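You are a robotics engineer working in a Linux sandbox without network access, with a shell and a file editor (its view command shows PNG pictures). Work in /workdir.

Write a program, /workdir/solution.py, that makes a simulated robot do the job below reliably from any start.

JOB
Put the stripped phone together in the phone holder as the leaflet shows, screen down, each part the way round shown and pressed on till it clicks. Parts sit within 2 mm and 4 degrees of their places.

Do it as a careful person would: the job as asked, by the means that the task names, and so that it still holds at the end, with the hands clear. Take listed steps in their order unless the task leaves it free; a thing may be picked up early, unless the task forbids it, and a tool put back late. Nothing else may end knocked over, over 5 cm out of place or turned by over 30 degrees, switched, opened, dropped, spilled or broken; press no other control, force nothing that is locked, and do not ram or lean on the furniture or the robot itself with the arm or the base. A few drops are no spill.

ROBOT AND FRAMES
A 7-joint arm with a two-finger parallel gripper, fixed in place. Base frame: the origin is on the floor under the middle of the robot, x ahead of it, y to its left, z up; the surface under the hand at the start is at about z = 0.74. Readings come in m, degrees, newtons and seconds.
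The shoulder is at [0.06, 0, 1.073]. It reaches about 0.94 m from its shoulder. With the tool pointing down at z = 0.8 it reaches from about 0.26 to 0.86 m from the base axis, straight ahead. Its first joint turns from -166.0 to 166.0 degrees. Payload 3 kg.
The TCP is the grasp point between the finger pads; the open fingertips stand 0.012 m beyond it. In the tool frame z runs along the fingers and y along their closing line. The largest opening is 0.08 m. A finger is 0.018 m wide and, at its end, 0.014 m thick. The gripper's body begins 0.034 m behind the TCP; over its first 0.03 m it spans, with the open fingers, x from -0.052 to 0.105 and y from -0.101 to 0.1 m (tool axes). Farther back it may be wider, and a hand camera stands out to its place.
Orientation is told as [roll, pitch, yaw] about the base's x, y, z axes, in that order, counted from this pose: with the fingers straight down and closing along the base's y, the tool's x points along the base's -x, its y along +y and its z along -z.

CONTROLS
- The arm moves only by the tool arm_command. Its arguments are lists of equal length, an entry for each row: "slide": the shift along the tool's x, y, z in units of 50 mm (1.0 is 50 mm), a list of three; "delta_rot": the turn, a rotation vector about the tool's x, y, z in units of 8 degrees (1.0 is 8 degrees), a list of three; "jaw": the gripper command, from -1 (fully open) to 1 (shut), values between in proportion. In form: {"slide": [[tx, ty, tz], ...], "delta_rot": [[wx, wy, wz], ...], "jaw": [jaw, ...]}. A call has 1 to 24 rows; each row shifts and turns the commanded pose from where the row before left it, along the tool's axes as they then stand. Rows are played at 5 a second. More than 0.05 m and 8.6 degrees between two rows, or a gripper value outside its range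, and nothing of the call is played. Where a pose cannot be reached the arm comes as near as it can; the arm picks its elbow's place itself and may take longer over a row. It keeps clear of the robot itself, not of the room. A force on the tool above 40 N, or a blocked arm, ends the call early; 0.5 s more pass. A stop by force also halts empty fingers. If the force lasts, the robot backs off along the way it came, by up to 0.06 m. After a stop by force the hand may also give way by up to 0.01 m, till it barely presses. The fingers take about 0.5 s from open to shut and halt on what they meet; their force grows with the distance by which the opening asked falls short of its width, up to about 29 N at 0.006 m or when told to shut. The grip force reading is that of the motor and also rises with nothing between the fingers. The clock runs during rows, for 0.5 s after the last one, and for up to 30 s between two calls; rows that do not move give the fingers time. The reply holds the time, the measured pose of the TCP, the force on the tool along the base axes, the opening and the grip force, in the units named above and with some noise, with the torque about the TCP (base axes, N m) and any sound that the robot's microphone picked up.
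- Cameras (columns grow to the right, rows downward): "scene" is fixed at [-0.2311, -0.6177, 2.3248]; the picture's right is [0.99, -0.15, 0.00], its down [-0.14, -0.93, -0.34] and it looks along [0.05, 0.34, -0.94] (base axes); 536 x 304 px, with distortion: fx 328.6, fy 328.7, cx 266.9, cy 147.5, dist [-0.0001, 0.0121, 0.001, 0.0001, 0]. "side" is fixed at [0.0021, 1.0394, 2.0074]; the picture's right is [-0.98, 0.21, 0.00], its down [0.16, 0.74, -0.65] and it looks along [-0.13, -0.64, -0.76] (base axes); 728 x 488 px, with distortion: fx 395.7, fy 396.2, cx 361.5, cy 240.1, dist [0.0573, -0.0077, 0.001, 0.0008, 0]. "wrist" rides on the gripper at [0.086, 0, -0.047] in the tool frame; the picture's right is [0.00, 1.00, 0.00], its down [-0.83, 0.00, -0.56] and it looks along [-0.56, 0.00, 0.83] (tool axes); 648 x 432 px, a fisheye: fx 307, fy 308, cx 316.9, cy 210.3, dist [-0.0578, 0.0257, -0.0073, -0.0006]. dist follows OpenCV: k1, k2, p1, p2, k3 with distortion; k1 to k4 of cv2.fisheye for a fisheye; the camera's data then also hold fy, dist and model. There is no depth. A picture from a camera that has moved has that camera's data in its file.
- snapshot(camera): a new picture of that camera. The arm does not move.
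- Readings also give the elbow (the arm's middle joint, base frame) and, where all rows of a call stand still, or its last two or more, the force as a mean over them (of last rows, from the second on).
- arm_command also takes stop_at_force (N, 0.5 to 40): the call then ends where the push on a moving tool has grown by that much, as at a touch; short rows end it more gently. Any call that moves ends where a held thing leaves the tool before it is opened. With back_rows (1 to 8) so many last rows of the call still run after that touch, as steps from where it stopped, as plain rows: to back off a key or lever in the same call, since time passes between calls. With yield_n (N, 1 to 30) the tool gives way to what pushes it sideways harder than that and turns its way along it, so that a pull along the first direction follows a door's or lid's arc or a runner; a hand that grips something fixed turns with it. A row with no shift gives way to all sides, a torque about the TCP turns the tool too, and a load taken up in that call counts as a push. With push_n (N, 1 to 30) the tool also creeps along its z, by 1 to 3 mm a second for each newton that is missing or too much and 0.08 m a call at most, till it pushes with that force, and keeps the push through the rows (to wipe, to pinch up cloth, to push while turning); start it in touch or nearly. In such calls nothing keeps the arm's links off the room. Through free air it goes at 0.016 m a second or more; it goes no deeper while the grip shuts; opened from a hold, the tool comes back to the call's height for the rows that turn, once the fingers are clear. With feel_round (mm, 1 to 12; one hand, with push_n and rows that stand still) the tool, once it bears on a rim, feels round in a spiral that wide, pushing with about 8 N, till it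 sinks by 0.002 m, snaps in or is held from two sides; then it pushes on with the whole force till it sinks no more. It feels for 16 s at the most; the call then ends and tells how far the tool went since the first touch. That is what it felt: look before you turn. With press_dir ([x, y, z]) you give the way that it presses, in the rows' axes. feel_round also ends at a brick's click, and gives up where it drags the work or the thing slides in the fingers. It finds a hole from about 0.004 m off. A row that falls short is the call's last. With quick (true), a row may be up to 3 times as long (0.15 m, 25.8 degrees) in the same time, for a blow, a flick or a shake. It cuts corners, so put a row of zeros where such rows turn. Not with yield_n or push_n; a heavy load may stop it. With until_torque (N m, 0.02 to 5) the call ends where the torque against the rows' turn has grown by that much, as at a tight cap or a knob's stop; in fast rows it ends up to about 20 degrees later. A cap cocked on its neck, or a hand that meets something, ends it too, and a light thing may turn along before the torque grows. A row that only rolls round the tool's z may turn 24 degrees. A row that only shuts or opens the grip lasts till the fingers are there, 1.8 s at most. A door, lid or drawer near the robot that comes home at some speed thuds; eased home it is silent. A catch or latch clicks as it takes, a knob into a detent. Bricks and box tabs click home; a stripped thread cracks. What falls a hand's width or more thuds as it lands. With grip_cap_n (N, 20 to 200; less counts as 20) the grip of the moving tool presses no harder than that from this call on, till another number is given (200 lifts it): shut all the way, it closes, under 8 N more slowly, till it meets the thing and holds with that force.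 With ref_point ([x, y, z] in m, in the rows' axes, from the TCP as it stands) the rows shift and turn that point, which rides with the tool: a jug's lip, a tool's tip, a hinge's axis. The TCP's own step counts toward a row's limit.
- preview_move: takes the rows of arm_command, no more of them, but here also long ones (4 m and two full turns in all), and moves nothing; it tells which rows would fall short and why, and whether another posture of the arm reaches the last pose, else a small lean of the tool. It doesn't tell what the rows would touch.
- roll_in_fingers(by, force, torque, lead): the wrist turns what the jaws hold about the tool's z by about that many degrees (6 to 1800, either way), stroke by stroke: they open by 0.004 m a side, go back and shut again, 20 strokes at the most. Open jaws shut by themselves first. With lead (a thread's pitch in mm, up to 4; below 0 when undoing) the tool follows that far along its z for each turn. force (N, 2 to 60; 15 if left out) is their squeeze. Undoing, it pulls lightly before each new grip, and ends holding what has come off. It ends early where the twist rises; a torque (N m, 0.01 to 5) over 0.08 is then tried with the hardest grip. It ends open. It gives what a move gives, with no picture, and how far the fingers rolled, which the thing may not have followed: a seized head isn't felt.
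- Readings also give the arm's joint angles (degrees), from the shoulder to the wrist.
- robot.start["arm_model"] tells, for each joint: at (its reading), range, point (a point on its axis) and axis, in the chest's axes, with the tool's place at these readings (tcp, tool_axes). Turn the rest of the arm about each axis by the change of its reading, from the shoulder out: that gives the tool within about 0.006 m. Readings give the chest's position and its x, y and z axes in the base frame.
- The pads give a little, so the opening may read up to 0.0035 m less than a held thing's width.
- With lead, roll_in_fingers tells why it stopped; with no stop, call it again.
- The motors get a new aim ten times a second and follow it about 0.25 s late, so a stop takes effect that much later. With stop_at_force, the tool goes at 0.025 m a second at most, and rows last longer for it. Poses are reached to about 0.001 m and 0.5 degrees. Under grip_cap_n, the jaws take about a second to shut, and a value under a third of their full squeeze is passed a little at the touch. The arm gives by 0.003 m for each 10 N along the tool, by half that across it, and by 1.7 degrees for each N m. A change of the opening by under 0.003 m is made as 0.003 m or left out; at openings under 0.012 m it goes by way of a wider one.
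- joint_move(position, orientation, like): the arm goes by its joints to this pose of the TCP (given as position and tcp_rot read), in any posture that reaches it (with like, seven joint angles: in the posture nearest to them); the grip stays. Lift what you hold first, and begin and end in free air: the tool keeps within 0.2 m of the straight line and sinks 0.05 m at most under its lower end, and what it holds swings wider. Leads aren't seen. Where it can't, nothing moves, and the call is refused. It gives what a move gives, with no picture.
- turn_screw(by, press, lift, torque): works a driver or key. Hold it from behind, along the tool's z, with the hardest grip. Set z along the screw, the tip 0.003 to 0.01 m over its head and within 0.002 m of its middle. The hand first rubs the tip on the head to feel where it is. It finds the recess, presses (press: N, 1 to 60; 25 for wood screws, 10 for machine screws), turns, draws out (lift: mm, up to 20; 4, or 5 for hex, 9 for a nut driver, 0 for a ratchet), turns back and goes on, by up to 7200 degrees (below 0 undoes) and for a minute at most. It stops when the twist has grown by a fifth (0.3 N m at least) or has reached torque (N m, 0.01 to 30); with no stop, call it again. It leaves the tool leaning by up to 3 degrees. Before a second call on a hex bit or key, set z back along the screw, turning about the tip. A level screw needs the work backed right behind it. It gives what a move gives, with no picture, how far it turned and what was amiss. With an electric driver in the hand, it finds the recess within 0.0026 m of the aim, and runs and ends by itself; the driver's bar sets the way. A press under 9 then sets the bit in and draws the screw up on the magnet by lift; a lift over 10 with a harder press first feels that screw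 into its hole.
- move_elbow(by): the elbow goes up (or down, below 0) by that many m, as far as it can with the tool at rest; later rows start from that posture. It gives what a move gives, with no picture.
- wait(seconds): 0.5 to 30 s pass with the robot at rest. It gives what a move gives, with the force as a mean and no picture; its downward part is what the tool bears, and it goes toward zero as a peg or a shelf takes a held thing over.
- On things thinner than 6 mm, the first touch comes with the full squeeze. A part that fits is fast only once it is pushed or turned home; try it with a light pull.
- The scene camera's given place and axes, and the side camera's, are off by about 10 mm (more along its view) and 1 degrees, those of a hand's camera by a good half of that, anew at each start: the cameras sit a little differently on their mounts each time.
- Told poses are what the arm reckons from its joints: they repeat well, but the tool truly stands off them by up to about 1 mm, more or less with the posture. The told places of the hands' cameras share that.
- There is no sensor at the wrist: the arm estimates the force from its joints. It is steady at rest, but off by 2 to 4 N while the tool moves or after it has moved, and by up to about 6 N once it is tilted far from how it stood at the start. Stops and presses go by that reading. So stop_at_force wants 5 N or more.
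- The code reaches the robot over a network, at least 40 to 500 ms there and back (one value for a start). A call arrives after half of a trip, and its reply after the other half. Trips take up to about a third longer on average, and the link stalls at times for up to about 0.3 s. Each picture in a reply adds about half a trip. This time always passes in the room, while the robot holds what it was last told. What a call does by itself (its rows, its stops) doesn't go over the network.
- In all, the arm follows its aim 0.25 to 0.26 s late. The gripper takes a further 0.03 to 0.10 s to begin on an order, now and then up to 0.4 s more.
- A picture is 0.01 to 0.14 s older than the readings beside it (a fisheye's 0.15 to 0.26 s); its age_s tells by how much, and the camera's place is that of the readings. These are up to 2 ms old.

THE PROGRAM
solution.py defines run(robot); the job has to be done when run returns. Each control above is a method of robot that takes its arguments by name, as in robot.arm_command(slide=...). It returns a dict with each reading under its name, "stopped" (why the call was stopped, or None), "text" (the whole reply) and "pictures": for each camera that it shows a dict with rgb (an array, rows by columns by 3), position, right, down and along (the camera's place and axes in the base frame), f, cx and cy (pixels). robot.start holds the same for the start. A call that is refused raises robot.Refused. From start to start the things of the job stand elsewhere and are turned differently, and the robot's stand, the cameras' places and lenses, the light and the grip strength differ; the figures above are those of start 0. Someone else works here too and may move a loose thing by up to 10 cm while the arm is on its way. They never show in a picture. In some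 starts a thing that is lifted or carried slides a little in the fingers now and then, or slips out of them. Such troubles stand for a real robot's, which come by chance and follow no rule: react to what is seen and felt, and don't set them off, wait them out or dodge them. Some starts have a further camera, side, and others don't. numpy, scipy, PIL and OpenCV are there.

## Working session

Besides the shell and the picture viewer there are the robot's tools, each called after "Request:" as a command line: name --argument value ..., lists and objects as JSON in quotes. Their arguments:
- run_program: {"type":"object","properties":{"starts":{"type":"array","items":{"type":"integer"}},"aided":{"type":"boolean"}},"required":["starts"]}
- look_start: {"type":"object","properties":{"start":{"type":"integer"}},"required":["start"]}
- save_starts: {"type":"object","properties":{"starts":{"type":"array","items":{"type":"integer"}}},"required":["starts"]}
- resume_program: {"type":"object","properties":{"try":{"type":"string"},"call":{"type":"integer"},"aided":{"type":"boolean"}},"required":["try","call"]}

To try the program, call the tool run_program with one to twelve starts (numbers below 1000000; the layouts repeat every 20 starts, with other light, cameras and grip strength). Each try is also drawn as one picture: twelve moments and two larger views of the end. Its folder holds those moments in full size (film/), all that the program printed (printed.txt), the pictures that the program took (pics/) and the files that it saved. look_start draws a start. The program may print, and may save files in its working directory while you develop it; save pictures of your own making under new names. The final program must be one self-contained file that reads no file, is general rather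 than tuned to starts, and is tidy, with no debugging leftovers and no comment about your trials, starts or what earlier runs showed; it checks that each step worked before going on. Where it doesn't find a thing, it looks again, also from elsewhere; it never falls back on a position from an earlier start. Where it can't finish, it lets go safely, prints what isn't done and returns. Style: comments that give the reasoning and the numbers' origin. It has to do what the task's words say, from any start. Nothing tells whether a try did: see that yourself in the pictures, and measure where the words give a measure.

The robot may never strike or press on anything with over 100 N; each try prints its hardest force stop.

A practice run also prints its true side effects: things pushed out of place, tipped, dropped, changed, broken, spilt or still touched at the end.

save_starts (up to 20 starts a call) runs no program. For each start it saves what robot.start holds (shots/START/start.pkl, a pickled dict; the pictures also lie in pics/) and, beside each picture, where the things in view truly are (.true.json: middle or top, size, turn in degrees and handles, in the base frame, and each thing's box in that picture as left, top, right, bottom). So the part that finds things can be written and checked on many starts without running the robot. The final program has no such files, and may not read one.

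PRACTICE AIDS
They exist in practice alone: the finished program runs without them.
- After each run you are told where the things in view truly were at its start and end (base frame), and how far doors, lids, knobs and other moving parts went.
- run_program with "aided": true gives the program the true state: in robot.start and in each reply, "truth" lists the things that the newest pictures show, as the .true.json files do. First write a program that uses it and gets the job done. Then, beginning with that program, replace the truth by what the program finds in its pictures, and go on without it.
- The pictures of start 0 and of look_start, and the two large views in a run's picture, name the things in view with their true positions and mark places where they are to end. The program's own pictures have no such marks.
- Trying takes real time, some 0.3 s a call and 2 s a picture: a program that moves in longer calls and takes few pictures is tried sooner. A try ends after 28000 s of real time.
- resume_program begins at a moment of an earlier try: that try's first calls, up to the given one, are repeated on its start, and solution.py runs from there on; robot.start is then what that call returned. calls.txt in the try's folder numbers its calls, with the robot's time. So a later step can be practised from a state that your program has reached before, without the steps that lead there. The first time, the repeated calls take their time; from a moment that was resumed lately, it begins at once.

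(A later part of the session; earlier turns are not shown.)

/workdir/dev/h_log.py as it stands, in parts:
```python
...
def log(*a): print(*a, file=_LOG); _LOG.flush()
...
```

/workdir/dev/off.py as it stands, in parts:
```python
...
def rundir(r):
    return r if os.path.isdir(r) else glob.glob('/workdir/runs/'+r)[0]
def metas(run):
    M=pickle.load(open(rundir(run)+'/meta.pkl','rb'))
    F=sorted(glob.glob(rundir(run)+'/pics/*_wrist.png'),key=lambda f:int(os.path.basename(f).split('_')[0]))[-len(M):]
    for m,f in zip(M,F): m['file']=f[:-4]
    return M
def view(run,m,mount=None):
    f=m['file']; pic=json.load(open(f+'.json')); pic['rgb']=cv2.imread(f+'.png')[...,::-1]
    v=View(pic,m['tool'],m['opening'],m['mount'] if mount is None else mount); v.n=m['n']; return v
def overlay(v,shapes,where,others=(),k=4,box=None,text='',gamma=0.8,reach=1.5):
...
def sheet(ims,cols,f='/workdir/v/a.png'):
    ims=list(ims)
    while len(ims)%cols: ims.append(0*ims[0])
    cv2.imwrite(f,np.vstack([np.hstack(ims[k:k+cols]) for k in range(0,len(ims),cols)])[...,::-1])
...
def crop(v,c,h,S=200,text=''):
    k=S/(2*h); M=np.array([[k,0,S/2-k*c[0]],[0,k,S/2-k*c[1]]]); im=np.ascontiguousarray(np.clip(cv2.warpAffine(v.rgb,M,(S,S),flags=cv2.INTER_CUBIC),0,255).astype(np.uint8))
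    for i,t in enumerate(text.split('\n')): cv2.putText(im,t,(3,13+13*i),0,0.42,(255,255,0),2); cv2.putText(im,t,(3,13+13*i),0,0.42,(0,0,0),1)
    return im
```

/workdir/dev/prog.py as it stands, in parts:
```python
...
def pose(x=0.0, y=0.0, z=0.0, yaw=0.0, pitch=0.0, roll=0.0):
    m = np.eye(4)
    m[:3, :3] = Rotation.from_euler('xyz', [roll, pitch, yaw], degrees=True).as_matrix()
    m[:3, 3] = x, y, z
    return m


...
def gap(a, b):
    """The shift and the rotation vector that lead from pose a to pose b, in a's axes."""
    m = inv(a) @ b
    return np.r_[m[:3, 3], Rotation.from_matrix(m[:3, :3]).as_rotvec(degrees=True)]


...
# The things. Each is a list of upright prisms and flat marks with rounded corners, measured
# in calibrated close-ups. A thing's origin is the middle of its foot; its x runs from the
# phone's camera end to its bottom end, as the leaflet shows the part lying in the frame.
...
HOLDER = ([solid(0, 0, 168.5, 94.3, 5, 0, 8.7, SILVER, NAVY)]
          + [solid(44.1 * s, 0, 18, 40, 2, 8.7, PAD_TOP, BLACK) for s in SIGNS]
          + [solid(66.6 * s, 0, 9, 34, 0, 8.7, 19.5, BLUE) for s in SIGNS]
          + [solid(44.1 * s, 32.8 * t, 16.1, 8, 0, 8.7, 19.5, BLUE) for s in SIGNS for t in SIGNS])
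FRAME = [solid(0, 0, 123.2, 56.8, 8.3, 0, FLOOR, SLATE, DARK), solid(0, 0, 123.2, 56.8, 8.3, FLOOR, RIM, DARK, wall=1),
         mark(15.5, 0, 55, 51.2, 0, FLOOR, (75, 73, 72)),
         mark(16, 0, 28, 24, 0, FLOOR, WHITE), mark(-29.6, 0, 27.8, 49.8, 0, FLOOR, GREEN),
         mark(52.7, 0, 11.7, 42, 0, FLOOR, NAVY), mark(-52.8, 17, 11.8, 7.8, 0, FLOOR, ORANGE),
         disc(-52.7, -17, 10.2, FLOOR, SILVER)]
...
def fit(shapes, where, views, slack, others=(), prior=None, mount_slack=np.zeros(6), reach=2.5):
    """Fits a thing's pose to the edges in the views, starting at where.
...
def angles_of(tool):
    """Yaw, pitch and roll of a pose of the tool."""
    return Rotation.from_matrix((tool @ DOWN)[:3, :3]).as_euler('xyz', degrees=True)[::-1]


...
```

Request:
run_program --starts '[18,8,12,9]' --aided true

```text
start 18: the program ran to its end; ended at 1116 s after 595 calls; force stops 0; side effects: none; picture: runs/028_start18/film.png
truly, at the start (base frame, m): phone frame middle [0.607, 0.298, 0.754], turned -45.0 degrees; coin motor middle [0.205, 0.576, 0.753], turned -39.0 degrees; grilled earpiece middle [0.238, 0.55, 0.753], turned -39.0 degrees; phone main board middle [0.27, 0.629, 0.753], turned -39.0 degrees; square camera middle [0.303, 0.497, 0.754], turned -39.0 degrees; narrow charging board middle [0.336, 0.576, 0.753], turned -39.0 degrees; inner cover middle [0.331, 0.698, 0.753], turned -39.0 degrees; long loudspeaker middle [0.394, 0.647, 0.754], turned -39.0 degrees; flat battery middle [0.671, 0.363, 0.754], turned -45.0 degrees; phone back shell middle [0.736, 0.429, 0.755], turned -45.0 degrees; charging lead middle [0.119, 0.734, 0.742]; small parts rest middle [0.311, 0.609, 0.748], turned -39.0 degrees; small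 plug middle [0.225, 0.769, 0.744], turned -45.0 degrees; charging lead middle [0.006, 0.848, 0.742]; large plug middle [0.155, 0.841, 0.744], turned -45.0 degrees
truly, at the end (base frame, m): phone frame middle [0.504, 0.526, 0.76], turned -45.0 degrees; phone main board middle [0.483, 0.547, 0.762], turned -45.0 degrees; narrow charging board middle [0.541, 0.488, 0.763], turned -45.0 degrees; inner cover middle [0.478, 0.553, 0.766], turned -44.0 degrees; long loudspeaker middle [0.394, 0.648, 0.754], turned -39.0 degrees; flat battery middle [0.671, 0.363, 0.754], turned -45.0 degrees; phone back shell middle [0.736, 0.429, 0.755], turned -45.0 degrees; worn thumb stick middle [0.844, 0.285, 0.753], turned -45.0 degrees; large parts rest middle [0.671, 0.363, 0.749], turned -45.0 degrees; worn thumb stick middle [0.89, 0.239, 0.753], turned -45.0 degrees; new thumb stick middle [0.945, 0.108, 0.766], turned -45.0 degrees; controller faceplate middle [0.964, 0.094, 0.761], turned -45.0 degrees; stick retainer middle [0.962, 0.092, 0.757], turned -45.0 degrees; game controller middle [0.947, 0.077, 0.751], turned -45.0 degrees; new thumb stick middle [0.978, 0.076, 0.766], turned -45.0 degrees; controller leaflet middle [1.14, 0.27, 0.873], turned -45.0 degrees
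inner cover: the arm stopped: stopped in row 3: the held thing left the tool; the commanded pose is now the measured one
inner cover: the fingers do not get down beside it
Stopped, since the inner cover is not to be found. Not put in: inner cover, loudspeaker, battery, back shell.

start 8: the program ran to its end; ended at 815 s after 478 calls; force stops 0; side effects: none; picture: runs/028_start8/film.png
truly, at the start (base frame, m): phone frame middle [0.542, 0.022, 0.754], turned -56.0 degrees; grilled earpiece middle [0.235, 0.397, 0.753], turned -42.0 degrees; headphone module middle [0.266, 0.369, 0.753], turned -42.0 degrees; phone main board middle [0.272, 0.474, 0.753], turned -42.0 degrees; square camera middle [0.297, 0.341, 0.754], turned -42.0 degrees; narrow charging board middle [0.335, 0.417, 0.753], turned -42.0 degrees; inner cover middle [0.338, 0.539, 0.753], turned -42.0 degrees; long loudspeaker middle [0.397, 0.485, 0.754], turned -42.0 degrees; flat battery middle [0.618, 0.073, 0.754], turned -56.0 degrees; phone back shell middle [0.695, 0.125, 0.755], turned -56.0 degrees; large parts rest middle [0.618, 0.073, 0.749], turned -56.0 degrees
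truly, at the end (base frame, m): phone frame middle [0.469, 0.278, 0.76], turned -45.0 degrees; phone main board middle [0.448, 0.299, 0.762], turned -45.0 degrees; square camera middle [0.444, 0.304, 0.765], turned -45.0 degrees; narrow charging board middle [0.506, 0.241, 0.763], turned -45.0 degrees; inner cover middle [0.443, 0.305, 0.765], turned -45.0 degrees; long loudspeaker middle [0.507, 0.241, 0.764], turned -46.0 degrees; flat battery middle [0.48, 0.267, 0.763], turned -45.0 degrees; phone back shell middle [0.469, 0.278, 0.764], turned -45.0 degrees; phone leaflet middle [0.671, 0.455, 0.873], turned -49.0 degrees; small parts rest middle [0.312, 0.451, 0.748], turned -42.0 degrees; large parts rest middle [0.618, 0.073, 0.749], turned -56.0 degrees; small plug middle [0.189, 0.522, 0.744], turned -45.0 degrees; worn thumb stick middle [0.808, 0.038, 0.753], turned -45.0 degrees; blue phone middle [0.259, 0.655, 0.769], turned -45.0 degrees
frame: it has slid in the fingers
frame: the arm stopped: stopped in row 3: the held thing left the tool; the commanded pose is now the measured one
The phone is put together.

start 12: the program ran to its end; ended at 1141 s after 699 calls; force stops 0; side effects: none; picture: runs/028_start12/film.png
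truly, at the start (base frame, m): phone frame middle [0.602, 0.16, 0.754], turned -23.0 degrees; coin motor middle [0.19, 0.46, 0.753], turned -37.0 degrees; grilled earpiece middle [0.224, 0.435, 0.753], turned -37.0 degrees; headphone module middle [0.257, 0.409, 0.753], turned -37.0 degrees; phone main board middle [0.255, 0.514, 0.753], turned -37.0 degrees; square camera middle [0.29, 0.383, 0.754], turned -37.0 degrees; narrow charging board middle [0.322, 0.463, 0.753], turned -37.0 degrees; inner cover middle [0.314, 0.584, 0.753], turned -37.0 degrees; long loudspeaker middle [0.378, 0.535, 0.754], turned -37.0 degrees; flat battery middle [0.638, 0.244, 0.754], turned -23.0 degrees; phone back shell middle [0.675, 0.328, 0.755], turned -23.0 degrees; small parts rest middle [0.296, 0.495, 0.748], turned -37.0 degrees; small plug middle [0.225, 0.628, 0.744], turned -45.0 degrees; charging lead middle [0.119, 0.593, 0.742]; blue phone middle [0.294, 0.761, 0.769], turned -45.0 degrees; large plug middle [0.155, 0.699, 0.744], turned -45.0 degrees
truly, at the end (base frame, m): phone frame middle [0.505, 0.384, 0.76], turned -45.0 degrees; phone main board middle [0.483, 0.405, 0.762], turned -45.0 degrees; square camera middle [0.479, 0.41, 0.765], turned -47.0 degrees; narrow charging board middle [0.542, 0.347, 0.763], turned -45.0 degrees; inner cover middle [0.478, 0.411, 0.765], turned -45.0 degrees; long loudspeaker middle [0.542, 0.347, 0.764], turned -46.0 degrees; flat battery middle [0.515, 0.373, 0.763], turned -45.0 degrees; phone back shell middle [0.505, 0.384, 0.764], turned -45.0 degrees; large parts rest middle [0.638, 0.244, 0.749], turned -23.0 degrees; phone leaflet middle [0.732, 0.545, 0.873], turned -45.0 degrees; small parts rest middle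 [0.296, 0.495, 0.748], turned -38.0 degrees; small plug middle [0.225, 0.628, 0.744], turned -45.0 degrees; worn thumb stick middle [0.844, 0.144, 0.753], turned -45.0 degrees; blue phone middle [0.294, 0.761, 0.769], turned -45.0 degrees
headphone module: it is not in its seat
headphone module: it is not in its seat
coin motor: it has to be taken another way
charging board: the arm stopped: stopped in row 4: the held thing left the tool; the commanded pose is now the measured one
The phone is put together.

start 9: the program ran to its end; ended at 1000 s after 596 calls; force stops 0; side effects: none; picture: runs/028_start9/film.png
truly, at the start (base frame, m): phone frame middle [0.624, 0.264, 0.754], turned -53.0 degrees; phone main board middle [0.361, 0.612, 0.753], turned -61.0 degrees; narrow charging board middle [0.402, 0.538, 0.753], turned -61.0 degrees; inner cover middle [0.444, 0.652, 0.753], turned -61.0 degrees; long loudspeaker middle [0.483, 0.582, 0.754], turned -61.0 degrees; flat battery middle [0.698, 0.319, 0.754], turned -53.0 degrees; phone back shell middle [0.771, 0.374, 0.755], turned -53.0 degrees
truly, at the end (base frame, m): phone frame middle [0.575, 0.455, 0.76], turned -45.0 degrees; phone main board middle [0.554, 0.476, 0.762], turned -45.0 degrees; square camera middle [0.549, 0.481, 0.765], turned -45.0 degrees; narrow charging board middle [0.612, 0.418, 0.763], turned -44.0 degrees; inner cover middle [0.548, 0.482, 0.765], turned -45.0 degrees; long loudspeaker middle [0.612, 0.418, 0.764], turned -44.0 degrees; flat battery middle [0.586, 0.444, 0.763], turned -45.0 degrees; phone back shell middle [0.575, 0.455, 0.764], turned -45.0 degrees; large parts rest middle [0.698, 0.319, 0.749], turned -53.0 degrees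; small parts rest middle [0.392, 0.578, 0.748], turned -61.0 degrees; phone leaflet middle [0.756, 0.715, 0.873], turned -36.0 degrees; small plug middle [0.295, 0.699, 0.744], turned -45.0 degrees; worn thumb stick middle [0.914, 0.215, 0.753], turned -45.0 degrees; blue phone middle [0.365, 0.832, 0.769], turned -45.0 degrees
headphone module: it has to be taken another way
earpiece: it has slid in the fingers
back shell: the arm stopped: stopped in row 1: the held thing left the tool; the commanded pose is now the measured one
The phone is put together.
```

```bash
cd /workdir; awk '/==== inner cover/,0' runs/028_start18/log.txt | cut -c1-200 | head -50; echo; awk '/==== headphone/,/==== main board/' runs/028_start12/log.txt | cut -c1-190
```

```text
==== inner cover 322
      truth narrow charging board [541, 489, 763] (-45.0, 0)
  inspect [-243.1 0.0 11.2 | 6.5 0.0 0.0] ['0.89', '0.74']
  recognised ('[-243.4 0.7 10.5 | 6.3 0.4 -0.0]', '0.94') 1.84
  grip 180 [0.0 -0.0 0.3 | 180.0 0.0 0.0] opening 64.2 True spare 51
  descent 3.8:1 0.8:0 0.8:0  [ 0.02  0.06 -0.77]
  gripped 55.5 of 56.2, 19 N, load 1
      truth inner cover [332, 698, 754] (-39.0, 2)
  in hand [-0.69 -0.19 -1.61] [ 1.88 -0.6  -0.04] 0.91
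      truth square camera [478, 551, 765] (-45.0, 0)
      truth inner cover [477, 553, 786] (-45.0, 2)
  hover [-0.    0.01  0.  ] [ 0.02 -0.08 -0.05] 0.93 opening 55.5
  holder at hover [ 0.14  0.1   0.24  0.    0.   -0.  ] 0.98
      #338 arm_command: stopped in row 3: the held thing left the tool; the commanded pose is now the measured one
  TROUBLE the arm stopped: stopped in row 3: the held thing left the tool; the commanded pose is now the measured one 338
      truth square camera [479, 551, 765] (-45.0, 0)
      truth narrow charging board [541, 488, 763] (-45.0, 0)
      truth inner cover [478, 552, 766] (-45.0, 0)
  inspect [-36.7 -0.5 10.8 | 6.3 0.0 0.0] ['0.50', '0.46']
  recognised ('[-25.3 7.7 7.4 | -92.0 0.0 -0.0]', '0.94') 1.43
  again [-25.3 7.7 7.4 | -92.1 0.0 -0.0] 0.91
  grip 270 [0.0 -0.0 15.4 | -90.0 0.0 4.0] opening 53.8 False spare 88
  descent 17.3:0 14.4:0 12.0:-0 9.9:-0 7.2:-0 4.6:0 2.8:0 1.7:4  [ 0.09  0.93 -1.64]
  TROUBLE the fingers do not get down beside it 358
      truth inner cover [478, 553, 766] (-44.0, 0)
  inspect [-25.3 7.7 7.4 | -92.1 0.0 0.0] ['0.31', '0.30']
  inspect [-243.5 0.6 10.6 | 6.3 0.0 0.0] ['0.39', '0.33']
  recognised None 0.53
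  overview -25 8 0.46(-151 8) 0.44(-25 13) 0.43(-21 8) 0.43(-77 -71) 0.43(-25 13) 0.34(-46 6) 0.33(-150 8) 0.32(-24 17) 0.32(-21 1) 0.30(-25 13)
  inspect [-150.6 8.4 10.8 | -174.3 0.0 0.0] ['0.38', '0.37']
      truth headphone module [478, 576, 763] (-45.0, 0)
  recognised None 0.57
  inspect [-25.2 13.4 10.8 | -91.4 0.0 0.0] ['0.22', '0.21']
  inspect [-76.7 -71.2 10.8 | 94.3 0.0 0.0] []
  overview -235 -15 0.56(-379 70) 0.53(-379 70) 0.43(-375 64) 0.43(-376 64) 0.42(-174 8) 0.51(-378 70) 0.45(-379 70) 0.38(-374 65) 0.37(-375 64) 0.34(-374 92)
  inspect [-379.2 70.2 10.8 | 0.0 0.0 0.0] []
  inspect [-374.5 64.4 10.8 | 88.6 0.0 0.0] []
  inspect [-173.7 7.9 10.8 | 11.4 0.0 0.0] ['0.40', '0.36']
  recognised None 0.67
  overview 0 -15 0.52(-25 4) 0.50(-150 10) 0.49(-24 4) 0.48(-28 11) 0.47(-49 11) 0.39(-48 1) 0.37(-24 2) 0.35(-150 10) 0.35(-28 10) 0.32(-159 11)
  inspect [-49.3 10.9 10.8 | -2.9 0.0 0.0] ['0.23', '0.23']
  inspect [-47.7 1.4 10.8 | 2.9 0.0 0.0] ['0.34', '0.22']
  inspect [-24.5 2.2 10.8 | -2.9 0.0 0.0] ['0.46', '0.44']
  recognised None 0.54
  overview 235 -15 0.64(237 -2) 0.63(237 -2) 0.62(241 3) 0.56(241 4) 0.49(237 -2) 0.43(241 3) 0.36(233 -4) 0.35(235 -2) 0.35(230 0) 0.32(221 7)
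  inspect [237.5 -1.8 10.8 | 91.4 0.0 0.0] ['0.62', '0.54']
  recognised None 0.95
  inspect [240.6 3.5 10.8 | 177.1 0.0 0.0] ['0.55', '0.49']
  recognised None 0.86
  inspect [230.2 0.3 10.8 | -65.7 0.0 0.0] ['0.60', '0.53']

==== headphone module 60
  overview -235 -15 0.75(-151 -154) 0.71(-233 -166) 0.69(-193 -160) 0.69(-234 -166) 0.69(-151 -155) 0.49(-192 -160) 0.47(-192 -161) 0.43(-192 -161) 0.42(-192 -160) 0.39(-193 -160)
  inspect [-151.4 -154.4 10.8 | 98.2 0.0 0.0] ['0.62', '0.61']
  recognised None 0.95
  inspect [-233.3 -165.6 10.8 | -81.8 0.0 0.0] ['0.71', '0.70']
  recognised None 1.19
  inspect [-193.4 -159.7 10.8 | -98.2 0.0 0.0] ['0.88', '0.60']
  recognised ('[-188.5 -162.0 12.0 | 7.4 0.0 0.1]', '0.84') 1.72
  grip 90 [-0.0 0.0 -0.2 | 90.0 0.0 0.0] opening 20.5 True spare 340
  descent 4.4:0 1.1:0 0.2:0  [ 0.1  -0.14 -0.18]
  gripped 11.2 of 12.5, 18 N, load 0
      truth headphone module [258, 409, 753] (-40.0, 1)
  in hand [-0.08  0.02  0.28] [-1.82  0.62 -0.33] 0.82
      truth headphone module [480, 436, 781] (-47.0, 1)
  hover [-0.07 -0.04  0.07] [-1.19 -0.33 -0.41] 0.86 opening 11.2
  holder at hover [ 0.17  0.77 -0.64  0.    0.   -0.03] 0.39
  down [-0.22  0.08 -2.37 -0.   -0.2  -0.08] 7.6:0 6.6:0 5.5:3 5.4:5 
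  square 11.2 [-0.6   0.02  0.7 ] 4.8:2 4.7:4 4.6:6 4.3:8 
  press 2.6:-0 1.6:0 1.4:2 1.3:4 1.2:6 1.1:11 0.7:12 0.5:15 0.4:17 0.3:20 0.3:21 0.4:23 0.3:25 0.3:30 0.2:32
  RESULT headphone module proud 0.2 False
      truth headphone module [480, 435, 764] (-46.0, 2)
  check [-1.    1.92 -1.9 ] 0.72
  TROUBLE it is not in its seat 126
  inspect [-53.5 17.3 20.5 | 0.0 0.0 0.0] ['0.56', '0.55']
  recognised ('[-54.3 17.6 22.1 | -2.1 0.0 -0.0]', '0.51') 1.07
  grip 90 [0.0 -0.0 0.5 | 90.0 0.0 0.0] opening 20.5 True spare 194
  descent 17.0:0 15.3:0 12.6:0 10.2:-0 7.9:-0 5.2:0 3.1:0 -0.3:1 -0.2:1  [0.3  0.46 0.25]
  gripped 11.2 of 12.5, 18 N, load 2
      truth headphone module [480, 436, 765] (-47.0, 2)
  in hand [-0.05 -0.2  -0.43] [ 0.08 -3.35  0.09] 0.72
      truth headphone module [480, 436, 782] (-45.0, 3)
  hover [-0.15  0.05  0.03] [-2.05  0.81 -0.04] 0.84 opening 11.2
  holder at hover [ 0.05  0.76 -0.74  0.    0.   -0.01] 0.39
  down [-0.04  0.29 -1.53 -0.4   0.   -0.18] 7.8:0 6.9:0 5.6:1 4.7:1 4.5:6 
  square 11.2 [-0.6   0.02  1.1 ] 4.4:0 4.3:2 4.2:4 4.0:6 3.9:8 
  press 2.3:0 1.5:2 1.2:4 1.0:5 0.7:7 0.6:9 0.5:12 0.5:14 0.5:16 0.4:18 0.4:19 0.4:23 0.4:26 0.4:28 0.3:30 0.3:32
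  RESULT headphone module proud 0.3 False
      truth headphone module [480, 435, 764] (-44.0, 2)
  check [0.34 0.52 0.87] 0.26
  TROUBLE it is not in its seat 195
  inspect [-53.5 17.3 20.5 | 0.0 0.0 0.0] ['0.59', '0.55']
  recognised ('[-53.5 18.0 22.0 | 0.1 -0.0 -0.0]', '0.56') 1.15
  grip 90 [-0.0 0.0 0.6 | 90.0 0.0 0.0] opening 20.5 True spare 194
  descent 17.3:-0 15.5:-0 12.3:1 9.9:0 8.0:0 5.1:-0 2.8:-1 0.2:-0 0.2:-0  [-0.06 -0.07 -0.25]
  gripped 11.2 of 12.5, 19 N, load 1
      truth headphone module [480, 435, 764] (-45.0, 2)
  in hand [ 0.05 -0.14 -0.41] [ 1.51 -1.68 -0.05] 0.83
      truth headphone module [480, 435, 783] (-45.0, 2)
  hover [-0.18  0.03  0.15] [-1.32  1.   -0.07] 0.95 opening 11.2
  holder at hover [-0.13 -0.05 -0.9   0.    0.   -0.56] 0.46
  down [ 0.55  0.14 -0.92  0.1   0.2   0.22] 7.7:0 6.7:0 5.5:1 4.1:2 3.9:3 3.9:5 
      #242 arm_command: heard: snap
  square 11.2 [0.18 0.07 1.1 ] 4.8:2 3.9:3* 
  press 2.8:0 0.6:0 0.1:1 0.0:3 -0.1:5 -0.2:8
  RESULT headphone module proud -0.2 True
==== earpiece 253
      truth headphone module [479, 434, 763] (-47.0, 0)
  inspect [-230.1 -167.3 10.8 | 7.4 0.0 0.0] ['0.91', '0.69']
  recognised ('[-231.4 -167.6 11.3 | 7.6 -0.0 0.0]', '0.72') 1.63
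  grip 90 [0.0 -0.0 -0.2 | 90.0 0.0 0.0] opening 16.1 True spare 329
  descent 3.7:1 1.1:1 0.4:0  [ 0.11  0.12 -0.35]
  gripped 6.8 of 8.1, 34 N, load -1
      truth grilled earpiece [223, 435, 753] (-38.0, 0)
      truth phone main board [254, 514, 753] (-37.0, 0)
      truth square camera [290, 384, 754] (-38.0, 0)
      truth narrow charging board [322, 463, 753] (-38.0, 0)
      truth long loudspeaker [378, 535, 754] (-38.0, 0)
  in hand [0.05 0.   0.11] [-2.72  1.18 -0.01] 0.95
      truth grilled earpiece [468, 423, 782] (-46.0, 1)
  hover [0.02 0.   0.  ] [ 0.29 -0.32  0.01] 0.91 opening 6.8
  holder at hover [ 0.24 -0.18 -0.59  0.    0.   -0.05] 0.36
  down [-0.09  0.02 -2.2  -0.3   0.1  -0.08] 7.3:0 6.0:1 5.5:1 5.4:3 5.2:5 
      #289 arm_command: heard: snap
  square 6.8 [-0.07  0.02  1.  ] 4.8:2 4.0:2* 
  press 2.8:0 1.8:0 0.0:2 -0.1:3 -0.1:5 -0.2:8
  RESULT earpiece proud -0.2 True
==== coin motor 300
      truth grilled earpiece [467, 422, 763] (-46.0, 0)
      truth headphone module [478, 434, 763] (-47.0, 0)
  inspect [-271.7 -172.8 10.8 | 7.4 0.0 0.0] ['0.71']
  recognised ('[-273.1 -170.8 8.1 | 6.8 -3.0 11.7]', '0.59') 1.31
  again [-273.0 -171.0 8.8 | 6.7 -3.5 12.1] 0.45
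  grip 90 [-0.0 0.0 -0.2 | 90.0 0.0 0.0] opening 19.0 False spare 340
  descent 4.3:1 1.4:1 0.6:1  [ 0.48 -0.04 -0.76]
  gripped 10.0 of 11.0, 24 N, load 2
      truth coin motor [190, 461, 753] (-38.0, 1)
  in hand [ 0.03 -0.1  -2.36] [ 0.5   1.29 -0.  ] 0.58
  TROUBLE it has to be taken another way 316
  lay aside [0.0 -105.0 0.0 | 0.0 0.0 0.0]
  down [-0.16  0.48  0.42 -0.2  -0.2  -0.1 ] 14.2:0 12.6:-0 11.3:1 10.4:0 9.3:0 8.4:0 6.3:-0 5.3:-0 4.5:-0 3.6:0 2.7:3 2.6:6 
      truth coin motor [426, 310, 742] (-45.0, 0)
  inspect [0.0 -105.0 0.0 | -0.0 0.0 0.0] ['0.70']
  recognised ('[-1.9 -107.2 0.0 | 0.0 -0.0 -0.0]', '0.59') 1.29
  again [-0.5 -106.5 -0.6 | -0.0 -0.1 1.0] 0.71
  grip 90 [-0.0 -0.0 -0.2 | 90.0 0.0 0.0] opening 19.0 True spare 313
  descent 18.1:0 15.1:1 13.1:0 9.9:1 7.8:-0 5.8:0 2.6:-1 1.2:1 1.2:1  [-0.66  0.12 -1.15]
  gripped 9.6 of 11.0, 24 N, load 3
      truth coin motor [426, 311, 743] (-44.0, 0)
  in hand [ 0.11 -0.05 -0.83] [ 0.24  0.79 -0.  ] 1.00
      truth coin motor [455, 411, 784] (-44.0, 1)
  hover [ 0.09 -0.12 -0.08] [ 0.56 -1.29  0.  ] 0.93 opening 9.6
  holder at hover [ 0.52 -0.82 -0.33  0.    0.   -0.19] 0.69
  down [-0.16  0.56 -1.22 -0.2  -0.1  -0.07] 8.1:-0 7.1:-1 5.3:-1 4.7:0 4.5:2 4.4:4 4.2:6 
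      #385 arm_command: heard: snap
  press 2.0:1 1.3:1 0.1:1* 0.0:3 -0.1:5 -0.2:10
  RESULT coin motor proud -0.2 True
==== main board 389
```

```bash
cd /workdir; head -24 runs/028_start12/log.txt | cut -c1-190; head -1 runs/019_start12/log.txt; grep -h "holder at hover" runs/028_start12/log.txt | awk '{print $NF}' | tr '\n' ' '; echo; awk '/==== headphone/,/==== coin/' runs/028_start9/log.txt | grep -v truth | cut -c1-170
```

```text
holder [504.3 384.0 740.3 | -46.3 0.0 0.0] mount [ 5.41 -0.16  7.55  0.18 -0.76  1.  ] support 0.93 7
==== frame 19
  overview 235 -15 0.94(227 -83) 0.52(256 -73) 0.47(187 25) 0.47(224 -84) 0.45(173 -106) 0.75(227 -83) 0.46(257 -73) 0.42(67 -12) 0.38(205 -27) 0.38(187 25)
  inspect [227.1 -83.4 10.8 | 20.0 0.0 0.0] ['0.79', '0.38']
  recognised ('[229.9 -84.4 11.0 | 21.6 0.3 0.2]', '0.65') 1.44
  grip 180 [-0.0 -0.0 -2.0 | 180.0 0.0 0.0] opening 64.8 True spare 230
  descent 7.3:0 5.2:0 2.0:0 0.0:1  [ 0.   -0.06 -0.01]
  gripped 56.0 of 56.8, 17 N, load 2
      truth phone frame [602, 160, 754] (-24.0, 0)
  in hand [ 0.02 -0.32 -0.21] [-0.23 -0.07 -0.32] 0.69
      truth phone frame [503, 384, 780] (-45.0, 0)
  hover [ 0.01 -0.01 -0.02] [0.04 0.06 0.01] 0.68 opening 56.0
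  holder at hover [0.13 0.01 0.19 0.   0.   0.06] 0.85
  down [ 0.29 -0.29 -0.27  0.1   0.    0.02] 7.9:1 6.8:1 5.7:1 4.6:1 3.5:1 3.3:3 3.3:6 
  press 2.8:0 1.5:0 0.5:4 0.5:6 0.4:8
  RESULT frame proud 0.4 False
      truth phone frame [504, 384, 760] (-45.0, 0)
  check [-0.03  0.32  0.02] 0.85
==== headphone module 60
  overview -235 -15 0.75(-151 -154) 0.71(-233 -166) 0.69(-193 -160) 0.69(-234 -166) 0.69(-151 -155) 0.49(-192 -160) 0.47(-192 -161) 0.43(-192 -161) 0.42(-192 -160) 0.39(-193 -160)
  inspect [-151.4 -154.4 10.8 | 98.2 0.0 0.0] ['0.62', '0.61']
  recognised None 0.95
  inspect [-233.3 -165.6 10.8 | -81.8 0.0 0.0] ['0.71', '0.70']
  recognised None 1.19
holder [504.4 383.9 739.6 | -45.5 0.0 0.0] mount [ 4.41 -0.24  7.79  0.25 -0.36  0.33] support 0.87 7
0.85 0.39 0.39 0.46 0.36 0.69 0.96 0.87 0.50 0.50 0.82 0.79 0.80 
==== headphone module 58
  overview -235 -15 0.74(-222 -132) 0.71(-260 -122) 0.70(-182 -145) 0.68(-298 -109) 0.67(-182 -145) 0.48(-221 -134) 0.44(-222 -135) 0.41(-221 -133) 0.35(-249 32) 0.34(-22
  inspect [-221.5 -132.3 10.8 | -130.9 0.0 0.0] ['0.88', '0.63']
  recognised ('[-222.1 -134.8 9.2 | -16.7 -1.3 4.0]', '0.65') 1.53
  again [-222.2 -134.8 8.7 | -16.7 -1.1 4.0] 0.53
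  grip 90 [-0.0 0.0 -0.2 | 90.0 0.0 0.0] opening 20.5 False spare 227
  descent 18.0:0 14.6:0 12.4:-1 10.3:-1 7.3:-0 5.5:-1 2.2:-0 0.2:-0 0.2:-0  [ 0.09  0.34 -0.2 ]
  gripped 11.8 of 12.5, 20 N, load -1
  in hand [-0.    0.19 -3.33] [-0.7  -1.19 -0.05] 0.53
  TROUBLE it has to be taken another way 84
  lay aside [0.0 -105.0 0.0 | 0.0 0.0 0.0]
  down [ 0.57 -0.23 -1.05  0.    0.   -0.34] 13.4:0 12.6:-0 11.5:0 10.8:-0 8.5:0 7.6:0 6.6:0 5.6:0 4.7:-0 4.1:2 4.1:4 
  inspect [0.0 -105.0 0.0 | 0.0 0.0 0.0] ['0.87', '0.69']
  recognised ('[-0.4 -105.4 0.1 | -4.6 -0.0 -0.1]', '0.85') 1.72
  again [-0.5 -105.5 0.1 | -4.8 0.0 -1.5] 0.83
  grip 90 [-0.0 -0.0 -0.2 | 90.0 0.0 0.0] opening 20.5 True spare 207
  descent 17.6:0 14.5:1 12.6:0 9.3:1 7.2:0 5.0:0 1.8:1 1.2:3  [-0.44 -0.36 -1.24]
  gripped 11.2 of 12.5, 21 N, load 6
  in hand [-0.03  0.02 -0.4 ] [-1.76  0.21  0.25] 0.89
  hover [ 0.01  0.02 -0.04] [-0.64 -0.18  0.4 ] 0.85 opening 11.2
  holder at hover [ 0.09  0.58  0.7   0.    0.   -0.03] 0.64
  down [-0.06  0.25 -0.71  0.    0.1  -0.09] 7.5:0 6.6:0 5.8:0 4.0:1 3.8:3 3.7:4 
      #141 arm_command: heard: snap
  square 11.2 [0.07 0.25 1.3 ] 4.8:-0 4.5:2 4.3:5 4.2:7 3.7:8* 
      #142 arm_command: heard: pop
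      #148 arm_command: heard: snap
  press 3.1:-0 1.5:1 0.5:0* 0.4:4 0.3:6 0.2:8
  RESULT headphone module proud 0.2 True
==== earpiece 152
  overview -235 -15 0.84(-182 -145) 0.81(-260 -122) 0.76(-186 -74) 0.75(-295 -108) 0.74(-150 46) 0.74(-182 -145) 0.70(-260 -122) 0.66(-295 -108) 0.66(-271 -45) 0.65(-153 
  inspect [-181.6 -145.4 10.8 | -15.0 0.0 0.0] ['0.83', '0.83']
  recognised ('[-182.1 -146.2 8.9 | 73.2 -0.0 -0.1]', '0.50') 1.33
  a rival wins
  inspect [-260.4 -122.2 10.8 | -30.0 0.0 0.0] ['0.94', '0.73']
  recognised ('[-262.6 -124.5 10.4 | -16.2 -0.0 -0.0]', '0.87') 1.82
  grip 90 [0.0 0.0 -0.2 | 90.0 0.0 0.0] opening 16.1 True spare 196
  descent 18.0:0 15.0:0 12.7:-0 10.5:0 7.8:-0 5.0:-1 3.0:-1 -0.2:-1 -0.2:-1  [-0.21 -0.52  0.16]
  gripped 7.0 of 8.1, 27 N, load -0
  in hand [ 0.01 -0.   -0.83] [-1.98  6.85 -0.05] 0.84
  hover [ 0.04 -0.09  1.01] [ 0.13 -8.43 -0.26] 0.58 opening 7.4
  TROUBLE it has slid in the fingers 187
  lay aside [0.0 -105.0 0.0 | -0.0 0.0 0.0]
  down [ 0.18 -0.19 -0.12  0.    0.    0.33] 14.2:-0 13.0:-1 11.0:-1 10.2:-1 9.2:-0 7.8:0 7.1:-0 6.0:0 3.9:-0 3.1:0 3.1:2 3.1:4 
  inspect [0.0 -105.0 0.0 | -0.0 0.0 0.0] ['0.89', '0.71']
  recognised ('[0.6 -104.8 -0.5 | -0.0 -0.0 -0.1]', '0.92') 1.81
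  again [0.6 -104.8 -0.3 | -0.1 -0.4 -0.0] 0.91
  grip 90 [-0.0 -0.0 -0.2 | 90.0 0.0 0.0] opening 16.1 True spare 212
  descent 17.3:-0 14.2:-0 12.2:-1 9.2:0 7.0:0 4.6:-0 2.6:0 0.8:2  [-0.1  -0.31 -0.78]
  gripped 6.7 of 8.1, 31 N, load 4
  in hand [ 0.03 -0.   -0.13] [-2.31  0.11 -0.  ] 0.96
  hover [ 0.02 -0.    0.12] [-1.3  -0.21  0.  ] 1.00 opening 6.7
  holder at hover [ 0.08 -0.17 -0.27  0.    0.    0.08] 0.69
  down [-0.08  0.21 -1.64 -0.1   0.   -0.01] 7.7:0 5.5:0 4.9:1 4.7:3 4.6:5 
  square 7.0 [-0.19  0.49  1.4 ] 4.8:2 3.8:4 3.7:5 3.6:7 
      #244 arm_command: heard: snap
  press 2.2:-0 1.4:-0 0.4:2 0.3:4 0.3:6 0.2:8
  RESULT earpiece proud 0.2 True
==== coin motor 254
```

```bash
cd /workdir; cat > /tmp/a.py <<'E'
from off import *
M=metas('028_start12'); ims=[]
for m in M:
    if m['label']=='hover' and m['part'] in ('frame','headphone module'):
        v=view('',m); ims.append(overlay(v,HOLDER,m['extra']['holder'],[(FRAME,m['extra']['holder']@m['extra']['frame'])] if m['part']!='frame' else [],k=480,box=(320,260,220),text=m['part']))
M=metas('028_start18'); k=[i for i,m in enumerate(M) if m['n']>338][0]
for m in M[k:k+2]:
    v=view('',m); ims.append(crop(v,(320,216),216,480,m['label']))
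sheet(ims[:2]+ims[-2:],2)
E
cd dev; PYTHONPATH=. python /tmp/a.py
```

```text
Traceback (most recent call last):
  File "/tmp/a.py", line 1, in <module>
    from off import *
  File "/workdir/dev/off.py", line 2, in <module>
    from prog import *
  File "/workdir/dev/prog.py", line 5, in <module>
    import cv2
ModuleNotFoundError: No module named 'cv2'
```

View /workdir/v/a.png

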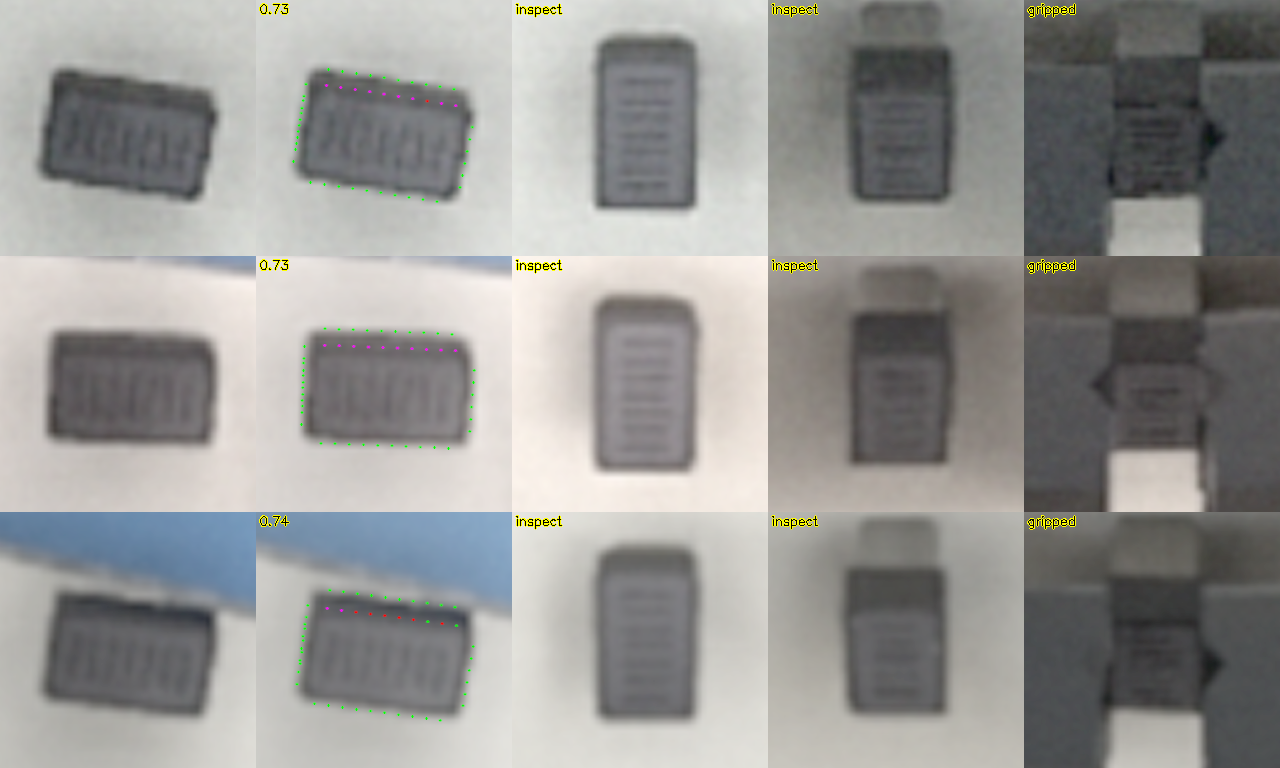

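```bash
cd /workdir; for f in runs/01[59]_*/log.txt runs/02[78]_*/log.txt; do echo "$(echo $f | cut -d/ -f2) $(head -1 $f | cut -c7-120)"; done; grep -c "heard: pop" runs/*/log.txt | grep -v ':0'; grep -h "heard" runs/*/log.txt | sed 's/.*heard/heard/' | sort | uniq -c
```

```text
015_start0  [578.1 -85.6 740.0 | -90.0 0.0 0.0] mount [ 0.65  3.09 -1.31 -0.11  0.32  0.49] support 0.93 7
015_start1  [467.5 420.6 740.6 | -45.3 0.0 0.0] mount [ 2.06  1.54  5.9  -0.41 -0.09 -0.29] support 0.94 7
015_start14  [540.3 348.6 739.8 | -45.4 0.0 0.0] mount [ 4.46 -7.4  -2.12 -0.1  -0.35  0.53] support 0.92 7
015_start17  [468.3 561.6 740.2 | -45.2 0.0 0.0] mount [ 2.87  2.15 12.76 -0.08 -0.25  0.5 ] support 0.93 6
015_start2  [433.3 383.8 740.3 | -44.8 0.0 0.0] mount [-3.37 -0.27 -3.44  0.05  0.22 -0.33] support 0.92 7
015_start9  [575.6 454.2 739.3 | -44.9 0.0 0.0] mount [-2.69 -9.03  7.39 -0.25  0.06 -0.2 ] support 0.88 6
019_start10  [574.4 384.5 740.4 | -45.2 0.0 0.0] mount [ 1.93 -4.4  -9.67 -0.23 -0.58 -0.41] support 0.93 7
019_start12  [504.4 383.9 739.6 | -45.5 0.0 0.0] mount [ 4.41 -0.24  7.79  0.25 -0.36  0.33] support 0.87 7
019_start13  [468.7 561.0 740.6 | -44.7 0.0 0.0] mount [-0.8   2.49 -3.73  0.02  0.65 -0.4 ] support 0.92 6
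019_start15  [327.2 419.4 740.0 | -44.9 0.0 0.0] mount [ 0.68 -2.45 -2.12 -0.    0.33  0.07] support 0.91 7
019_start18  [504.1 525.3 740.1 | -45.1 0.0 0.0] mount [ 0.1   2.36 -0.06 -0.08 -0.27  0.07] support 0.94 6
019_start19  [539.5 420.3 740.8 | -44.8 0.0 0.0] mount [ 2.16  3.02 -0.51  0.19  0.79 -0.12] support 0.95 7
019_start3  [503.8 385.2 740.4 | -45.2 0.0 0.0] mount [-1.65 -0.06 -9.71 -0.24 -0.28  0.08] support 0.94 7
019_start4  [504.3 384.3 739.9 | -44.9 0.0 0.0] mount [1.99 3.16 3.53 0.12 0.03 0.77] support 0.95 7
019_start5  [468.7 490.5 740.6 | -45.4 0.0 0.0] mount [  0.16   0.77 -11.94  -0.28   0.26  -0.3 ] support 0.92 7
019_start6  [433.6 384.3 740.1 | -45.1 0.0 0.0] mount [ -4.04   0.74 -15.27  -0.03   0.01   0.17] support 0.91 7
019_start7  [469.0 348.4 740.6 | -45.0 0.0 0.0] mount [ 1.34  5.39  2.22  0.05  0.46 -0.29] support 0.94 7
019_start8  [468.3 278.1 740.0 | -44.9 0.0 0.0] mount [ 1.38 -2.63  2.25 -0.76  0.57 -0.42] support 0.90 7
027_start10  [574.5 384.5 740.3 | -45.4 0.0 0.0] mount [ 2.39 -4.31 -9.71 -0.21 -0.75 -0.24] support 0.93 7
027_start3  [503.8 385.2 740.4 | -45.1 0.0 0.0] mount [-1.81  0.25 -9.67 -0.14 -0.22 -0.03] support 0.93 7
027_start4  [504.3 384.3 740.0 | -45.0 0.0 0.0] mount [1.72 3.07 3.44 0.07 0.1  0.79] support 0.94 7
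027_start5  [468.6 490.4 740.1 | -45.2 0.0 0.0] mount [ -0.34   0.42 -11.59  -0.3    0.46  -0.48] support 0.89 7
027_start6  [433.5 384.3 740.3 | -44.8 0.0 0.0] mount [ -4.24   0.84 -15.48  -0.03   0.11  -0.06] support 0.91 7
028_start12  [504.3 384.0 740.3 | -46.3 0.0 0.0] mount [ 5.41 -0.16  7.55  0.18 -0.76  1.  ] support 0.93 7
028_start18  [504.2 525.3 739.9 | -44.9 0.0 0.0] mount [ 0.15  2.56  0.08  0.03 -0.27 -0.19] support 0.93 6
028_start8  [468.1 278.1 740.0 | -44.8 0.0 0.0] mount [ 1.42 -2.83  2.28 -0.8   0.59 -0.52] support 0.94 7
028_start9  [575.4 454.1 738.7 | -44.7 0.0 0.0] mount [-3.08 -9.96  7.66 -0.33  0.09 -0.31] support 0.86 6
runs/019_start19/log.txt:1
runs/028_start9/log.txt:1
      2 heard: pop
    188 heard: snap
      1 heard: snap']  | xy [-0.2  0. ]
      1 heard: snap']  | xy [-28.    0.2]
      1 heard: snap']  | xy [-28.2  -0. ]
      1 heard: snap']  | xy [-28.3  -0. ]
      1 heard: snap']  | xy [-35.6   0.1]
      1 heard: snap']  | xy [-35.7   0.5]
      1 heard: snap']  | xy [-35.9  -0.4]
      1 heard: snap']  | xy [-37.8   0.4]
      1 heard: snap']  | xy [-37.8   0.7]
      1 heard: snap']  | xy [-37.8   0.9]
      1 heard: snap']  | xy [-37.9   0.7]
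      1 heard: snap']  | xy [-52.5  -0.1]
      1 heard: snap']  | xy [-52.9  -0.4]
      1 heard: snap']  | xy [-53.  -17.2]
      1 heard: snap']  | xy [-53.  -17.4]
      1 heard: snap']  | xy [-53.1  -0.2]
      1 heard: snap']  | xy [-53.1 -16.5]
      1 heard: snap']  | xy [-53.1 -16.9]
      1 heard: snap']  | xy [-53.2   0.2]
      1 heard: snap']  | xy [-53.4  17.3]
      1 heard: snap']  | xy [-53.5  17.2]
      1 heard: snap']  | xy [-54.1  17.1]
      1 heard: snap']  | xy [0.1 0.5]
      1 heard: snap']  | xy [15.9 -0.4]
      1 heard: snap']  | xy [16.   0.1]
      1 heard: snap']  | xy [16.2 -0.1]
      1 heard: snap']  | xy [53.   0.4]
      1 heard: snap']  | xy [53.1  0.3]
      1 heard: snap']  | xy [53.3 -0.1]
      1 heard: snap']  | xy [53.5  0.4]
      1 heard: snap']  | xy [53.6  0.2]
      1 heard: snap']  | xy [53.8  0.1]
```

```bash
cd /workdir/dev; cp /tmp/a.py ta.py; python ta.py
```

```text
(no output)
```

View /workdir/v/a.png

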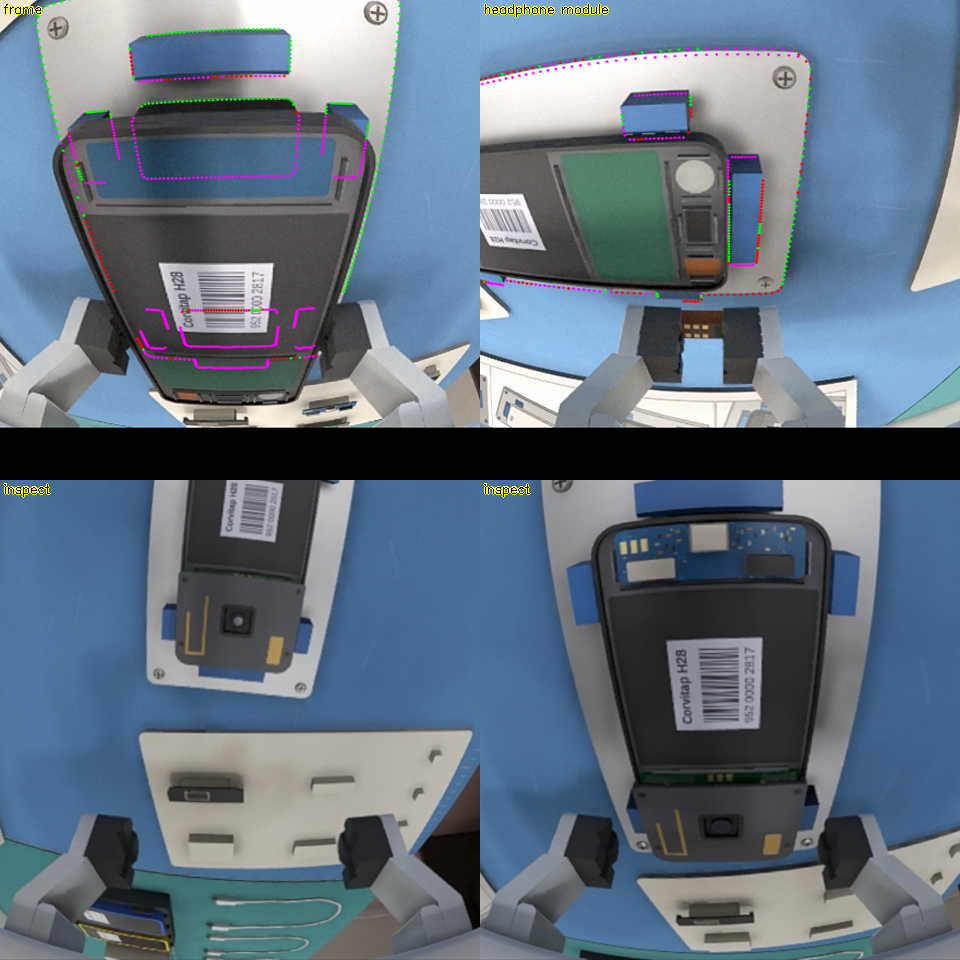

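```bash
cd /workdir/dev; cat > tc.py <<'E'
from off import *
for run in sys.argv[1:]:
    M=metas(run); C=[m for m in M if m['label']=='calibrate']; nxt=M[M.index(C[-1])+1] if 0 else [m for m in M if m['n']>C[-1]['n']][0]
    l=open(rundir(run)+'/log.txt').readline(); import re; x,y,z,yaw=map(float,re.findall(r'-?\d+\.\d',l)[:4]); H=pose(x,y,z,yaw)
    print(run,l.strip())
    for m in C:
        v=view('',m,nxt['mount']); f=fit(HOLDER,H,[v],(5,5,5,2,2,2),reach=5); print('  ',angles_of(m['tool']).round(0),gap(H,f.pose),'%.2f'%f.support, v.focus, v.middle)
E
python tc.py 028_start12 019_start12 028_start9; grep -B6 -A4 "heard: pop" ../runs/019_start19/log.txt | cut -c1-170
```

```text
028_start12 holder [504.3 384.0 740.3 | -46.3 0.0 0.0] mount [ 5.41 -0.16  7.55  0.18 -0.76  1.  ] support 0.93 7
   [45. -0.  0.] [ 0.07 -0.03 -0.08  0.17  0.22  0.03] 0.96 [307. 308.] [316.9 210.3]
   [ 0.  0. -0.] [ 0.07  0.02 -0.18  0.15  0.24  0.05] 0.96 [307. 308.] [316.9 210.3]
   [45. 20.  0.] [-0.22 -0.04  0.09  0.02 -0.02  0.07] 0.99 [307. 308.] [316.9 210.3]
   [ 90. -20.  -0.] [ 0.02  0.02 -0.08 -0.26  0.35  0.14] 0.86 [307. 308.] [316.9 210.3]
   [135.  25.   0.] [-0.1  -0.01 -0.38  0.14  0.09  0.07] 0.97 [307. 308.] [316.9 210.3]
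   [135.   0.  -0.] [-0.16  0.05 -0.07 -0.08  0.16  0.08] 0.91 [307. 308.] [316.9 210.3]
   [-180.    0.    0.] [0.05 0.04 0.09 0.08 0.03 0.05] 0.95 [307. 308.] [316.9 210.3]
019_start12 holder [504.4 383.9 739.6 | -45.5 0.0 0.0] mount [ 4.41 -0.24  7.79  0.25 -0.36  0.33] support 0.87 7
   [45.  0.  0.] [ 0.15  0.01 -0.09  0.08  0.2   0.08] 0.99 [307. 308.] [316.9 210.3]
   [ 0.  0. -0.] [0.1  0.02 0.25 0.05 0.3  0.04] 0.95 [307. 308.] [316.9 210.3]
   [45. 20. -0.] [-0.25  0.01  0.19 -0.01  0.21  0.03] 0.99 [307. 308.] [316.9 210.3]
   [ 90. -20.  -0.] [ 0.15 -0.03  0.2  -0.11  0.15  0.07] 0.86 [307. 308.] [316.9 210.3]
   [135.  25.  -0.] [ 0.04  0.07 -0.17 -0.04  0.13 -0.02] 1.00 [307. 308.] [316.9 210.3]
   [135.   0.   0.] [ 0.32 -0.08 -0.41 -0.15  0.04  0.05] 0.90 [307. 308.] [316.9 210.3]
   [-180.    0.    0.] [-0.15  0.17  0.44  0.12  0.03 -0.  ] 0.95 [307. 308.] [316.9 210.3]
028_start9 holder [575.4 454.1 738.7 | -44.7 0.0 0.0] mount [-3.08 -9.96  7.66 -0.33  0.09 -0.31] support 0.86 6
   [45.  0. -0.] [ 0.06 -0.02  0.16 -0.02  0.05  0.01] 0.92 [307. 308.] [316.9 210.3]
   [0. 0. 0.] [-0.09 -0.05  0.34 -0.   -0.05 -0.04] 0.93 [307. 308.] [316.9 210.3]
   [ 90. -20.   0.] [-0.05 -0.09 -0.25 -0.04 -0.   -0.05] 0.78 [307. 308.] [316.9 210.3]
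   [135.  25.   0.] [ 0.09 -0.09  0.13 -0.32  0.18 -0.01] 0.99 [307. 308.] [316.9 210.3]
   [135.   0.   0.] [-0.06  0.01 -0.11 -0.07  0.07 -0.04] 0.90 [307. 308.] [316.9 210.3]
   [180.   0.  -0.] [-0.35 -0.32 -0.55 -0.07 -0.03 -0.09] 0.89 [307. 308.] [316.9 210.3]
      truth grilled earpiece [502, 456, 784] (-44.0, 1)
  hover [-0.02 -0.   -0.93] [-3.07  0.44 -0.01] 0.55 opening 6.7
  holder at hover [0.1  0.26 0.16 0.   0.   0.  ] 0.76 304
  down [-0.24 -0.11 -1.06 -0.1   0.2   0.24] 8.0:1 6.3:1 5.4:1 4.5:1 4.3:3 4.1:5 
      #140 arm_command: heard: snap
  square 7.0 [ 0.28 -0.04  1.3 ] 4.1:1 3.7:1** 
      #141 arm_command: heard: pop
      #147 arm_command: heard: snap
  press 2.7:1 1.5:1 0.2:2*** 0.1:6 0.0:7
      truth phone frame [540, 420, 760] (-45.0, 0)
      truth grilled earpiece [502, 457, 763] (-44.0, 0)
```

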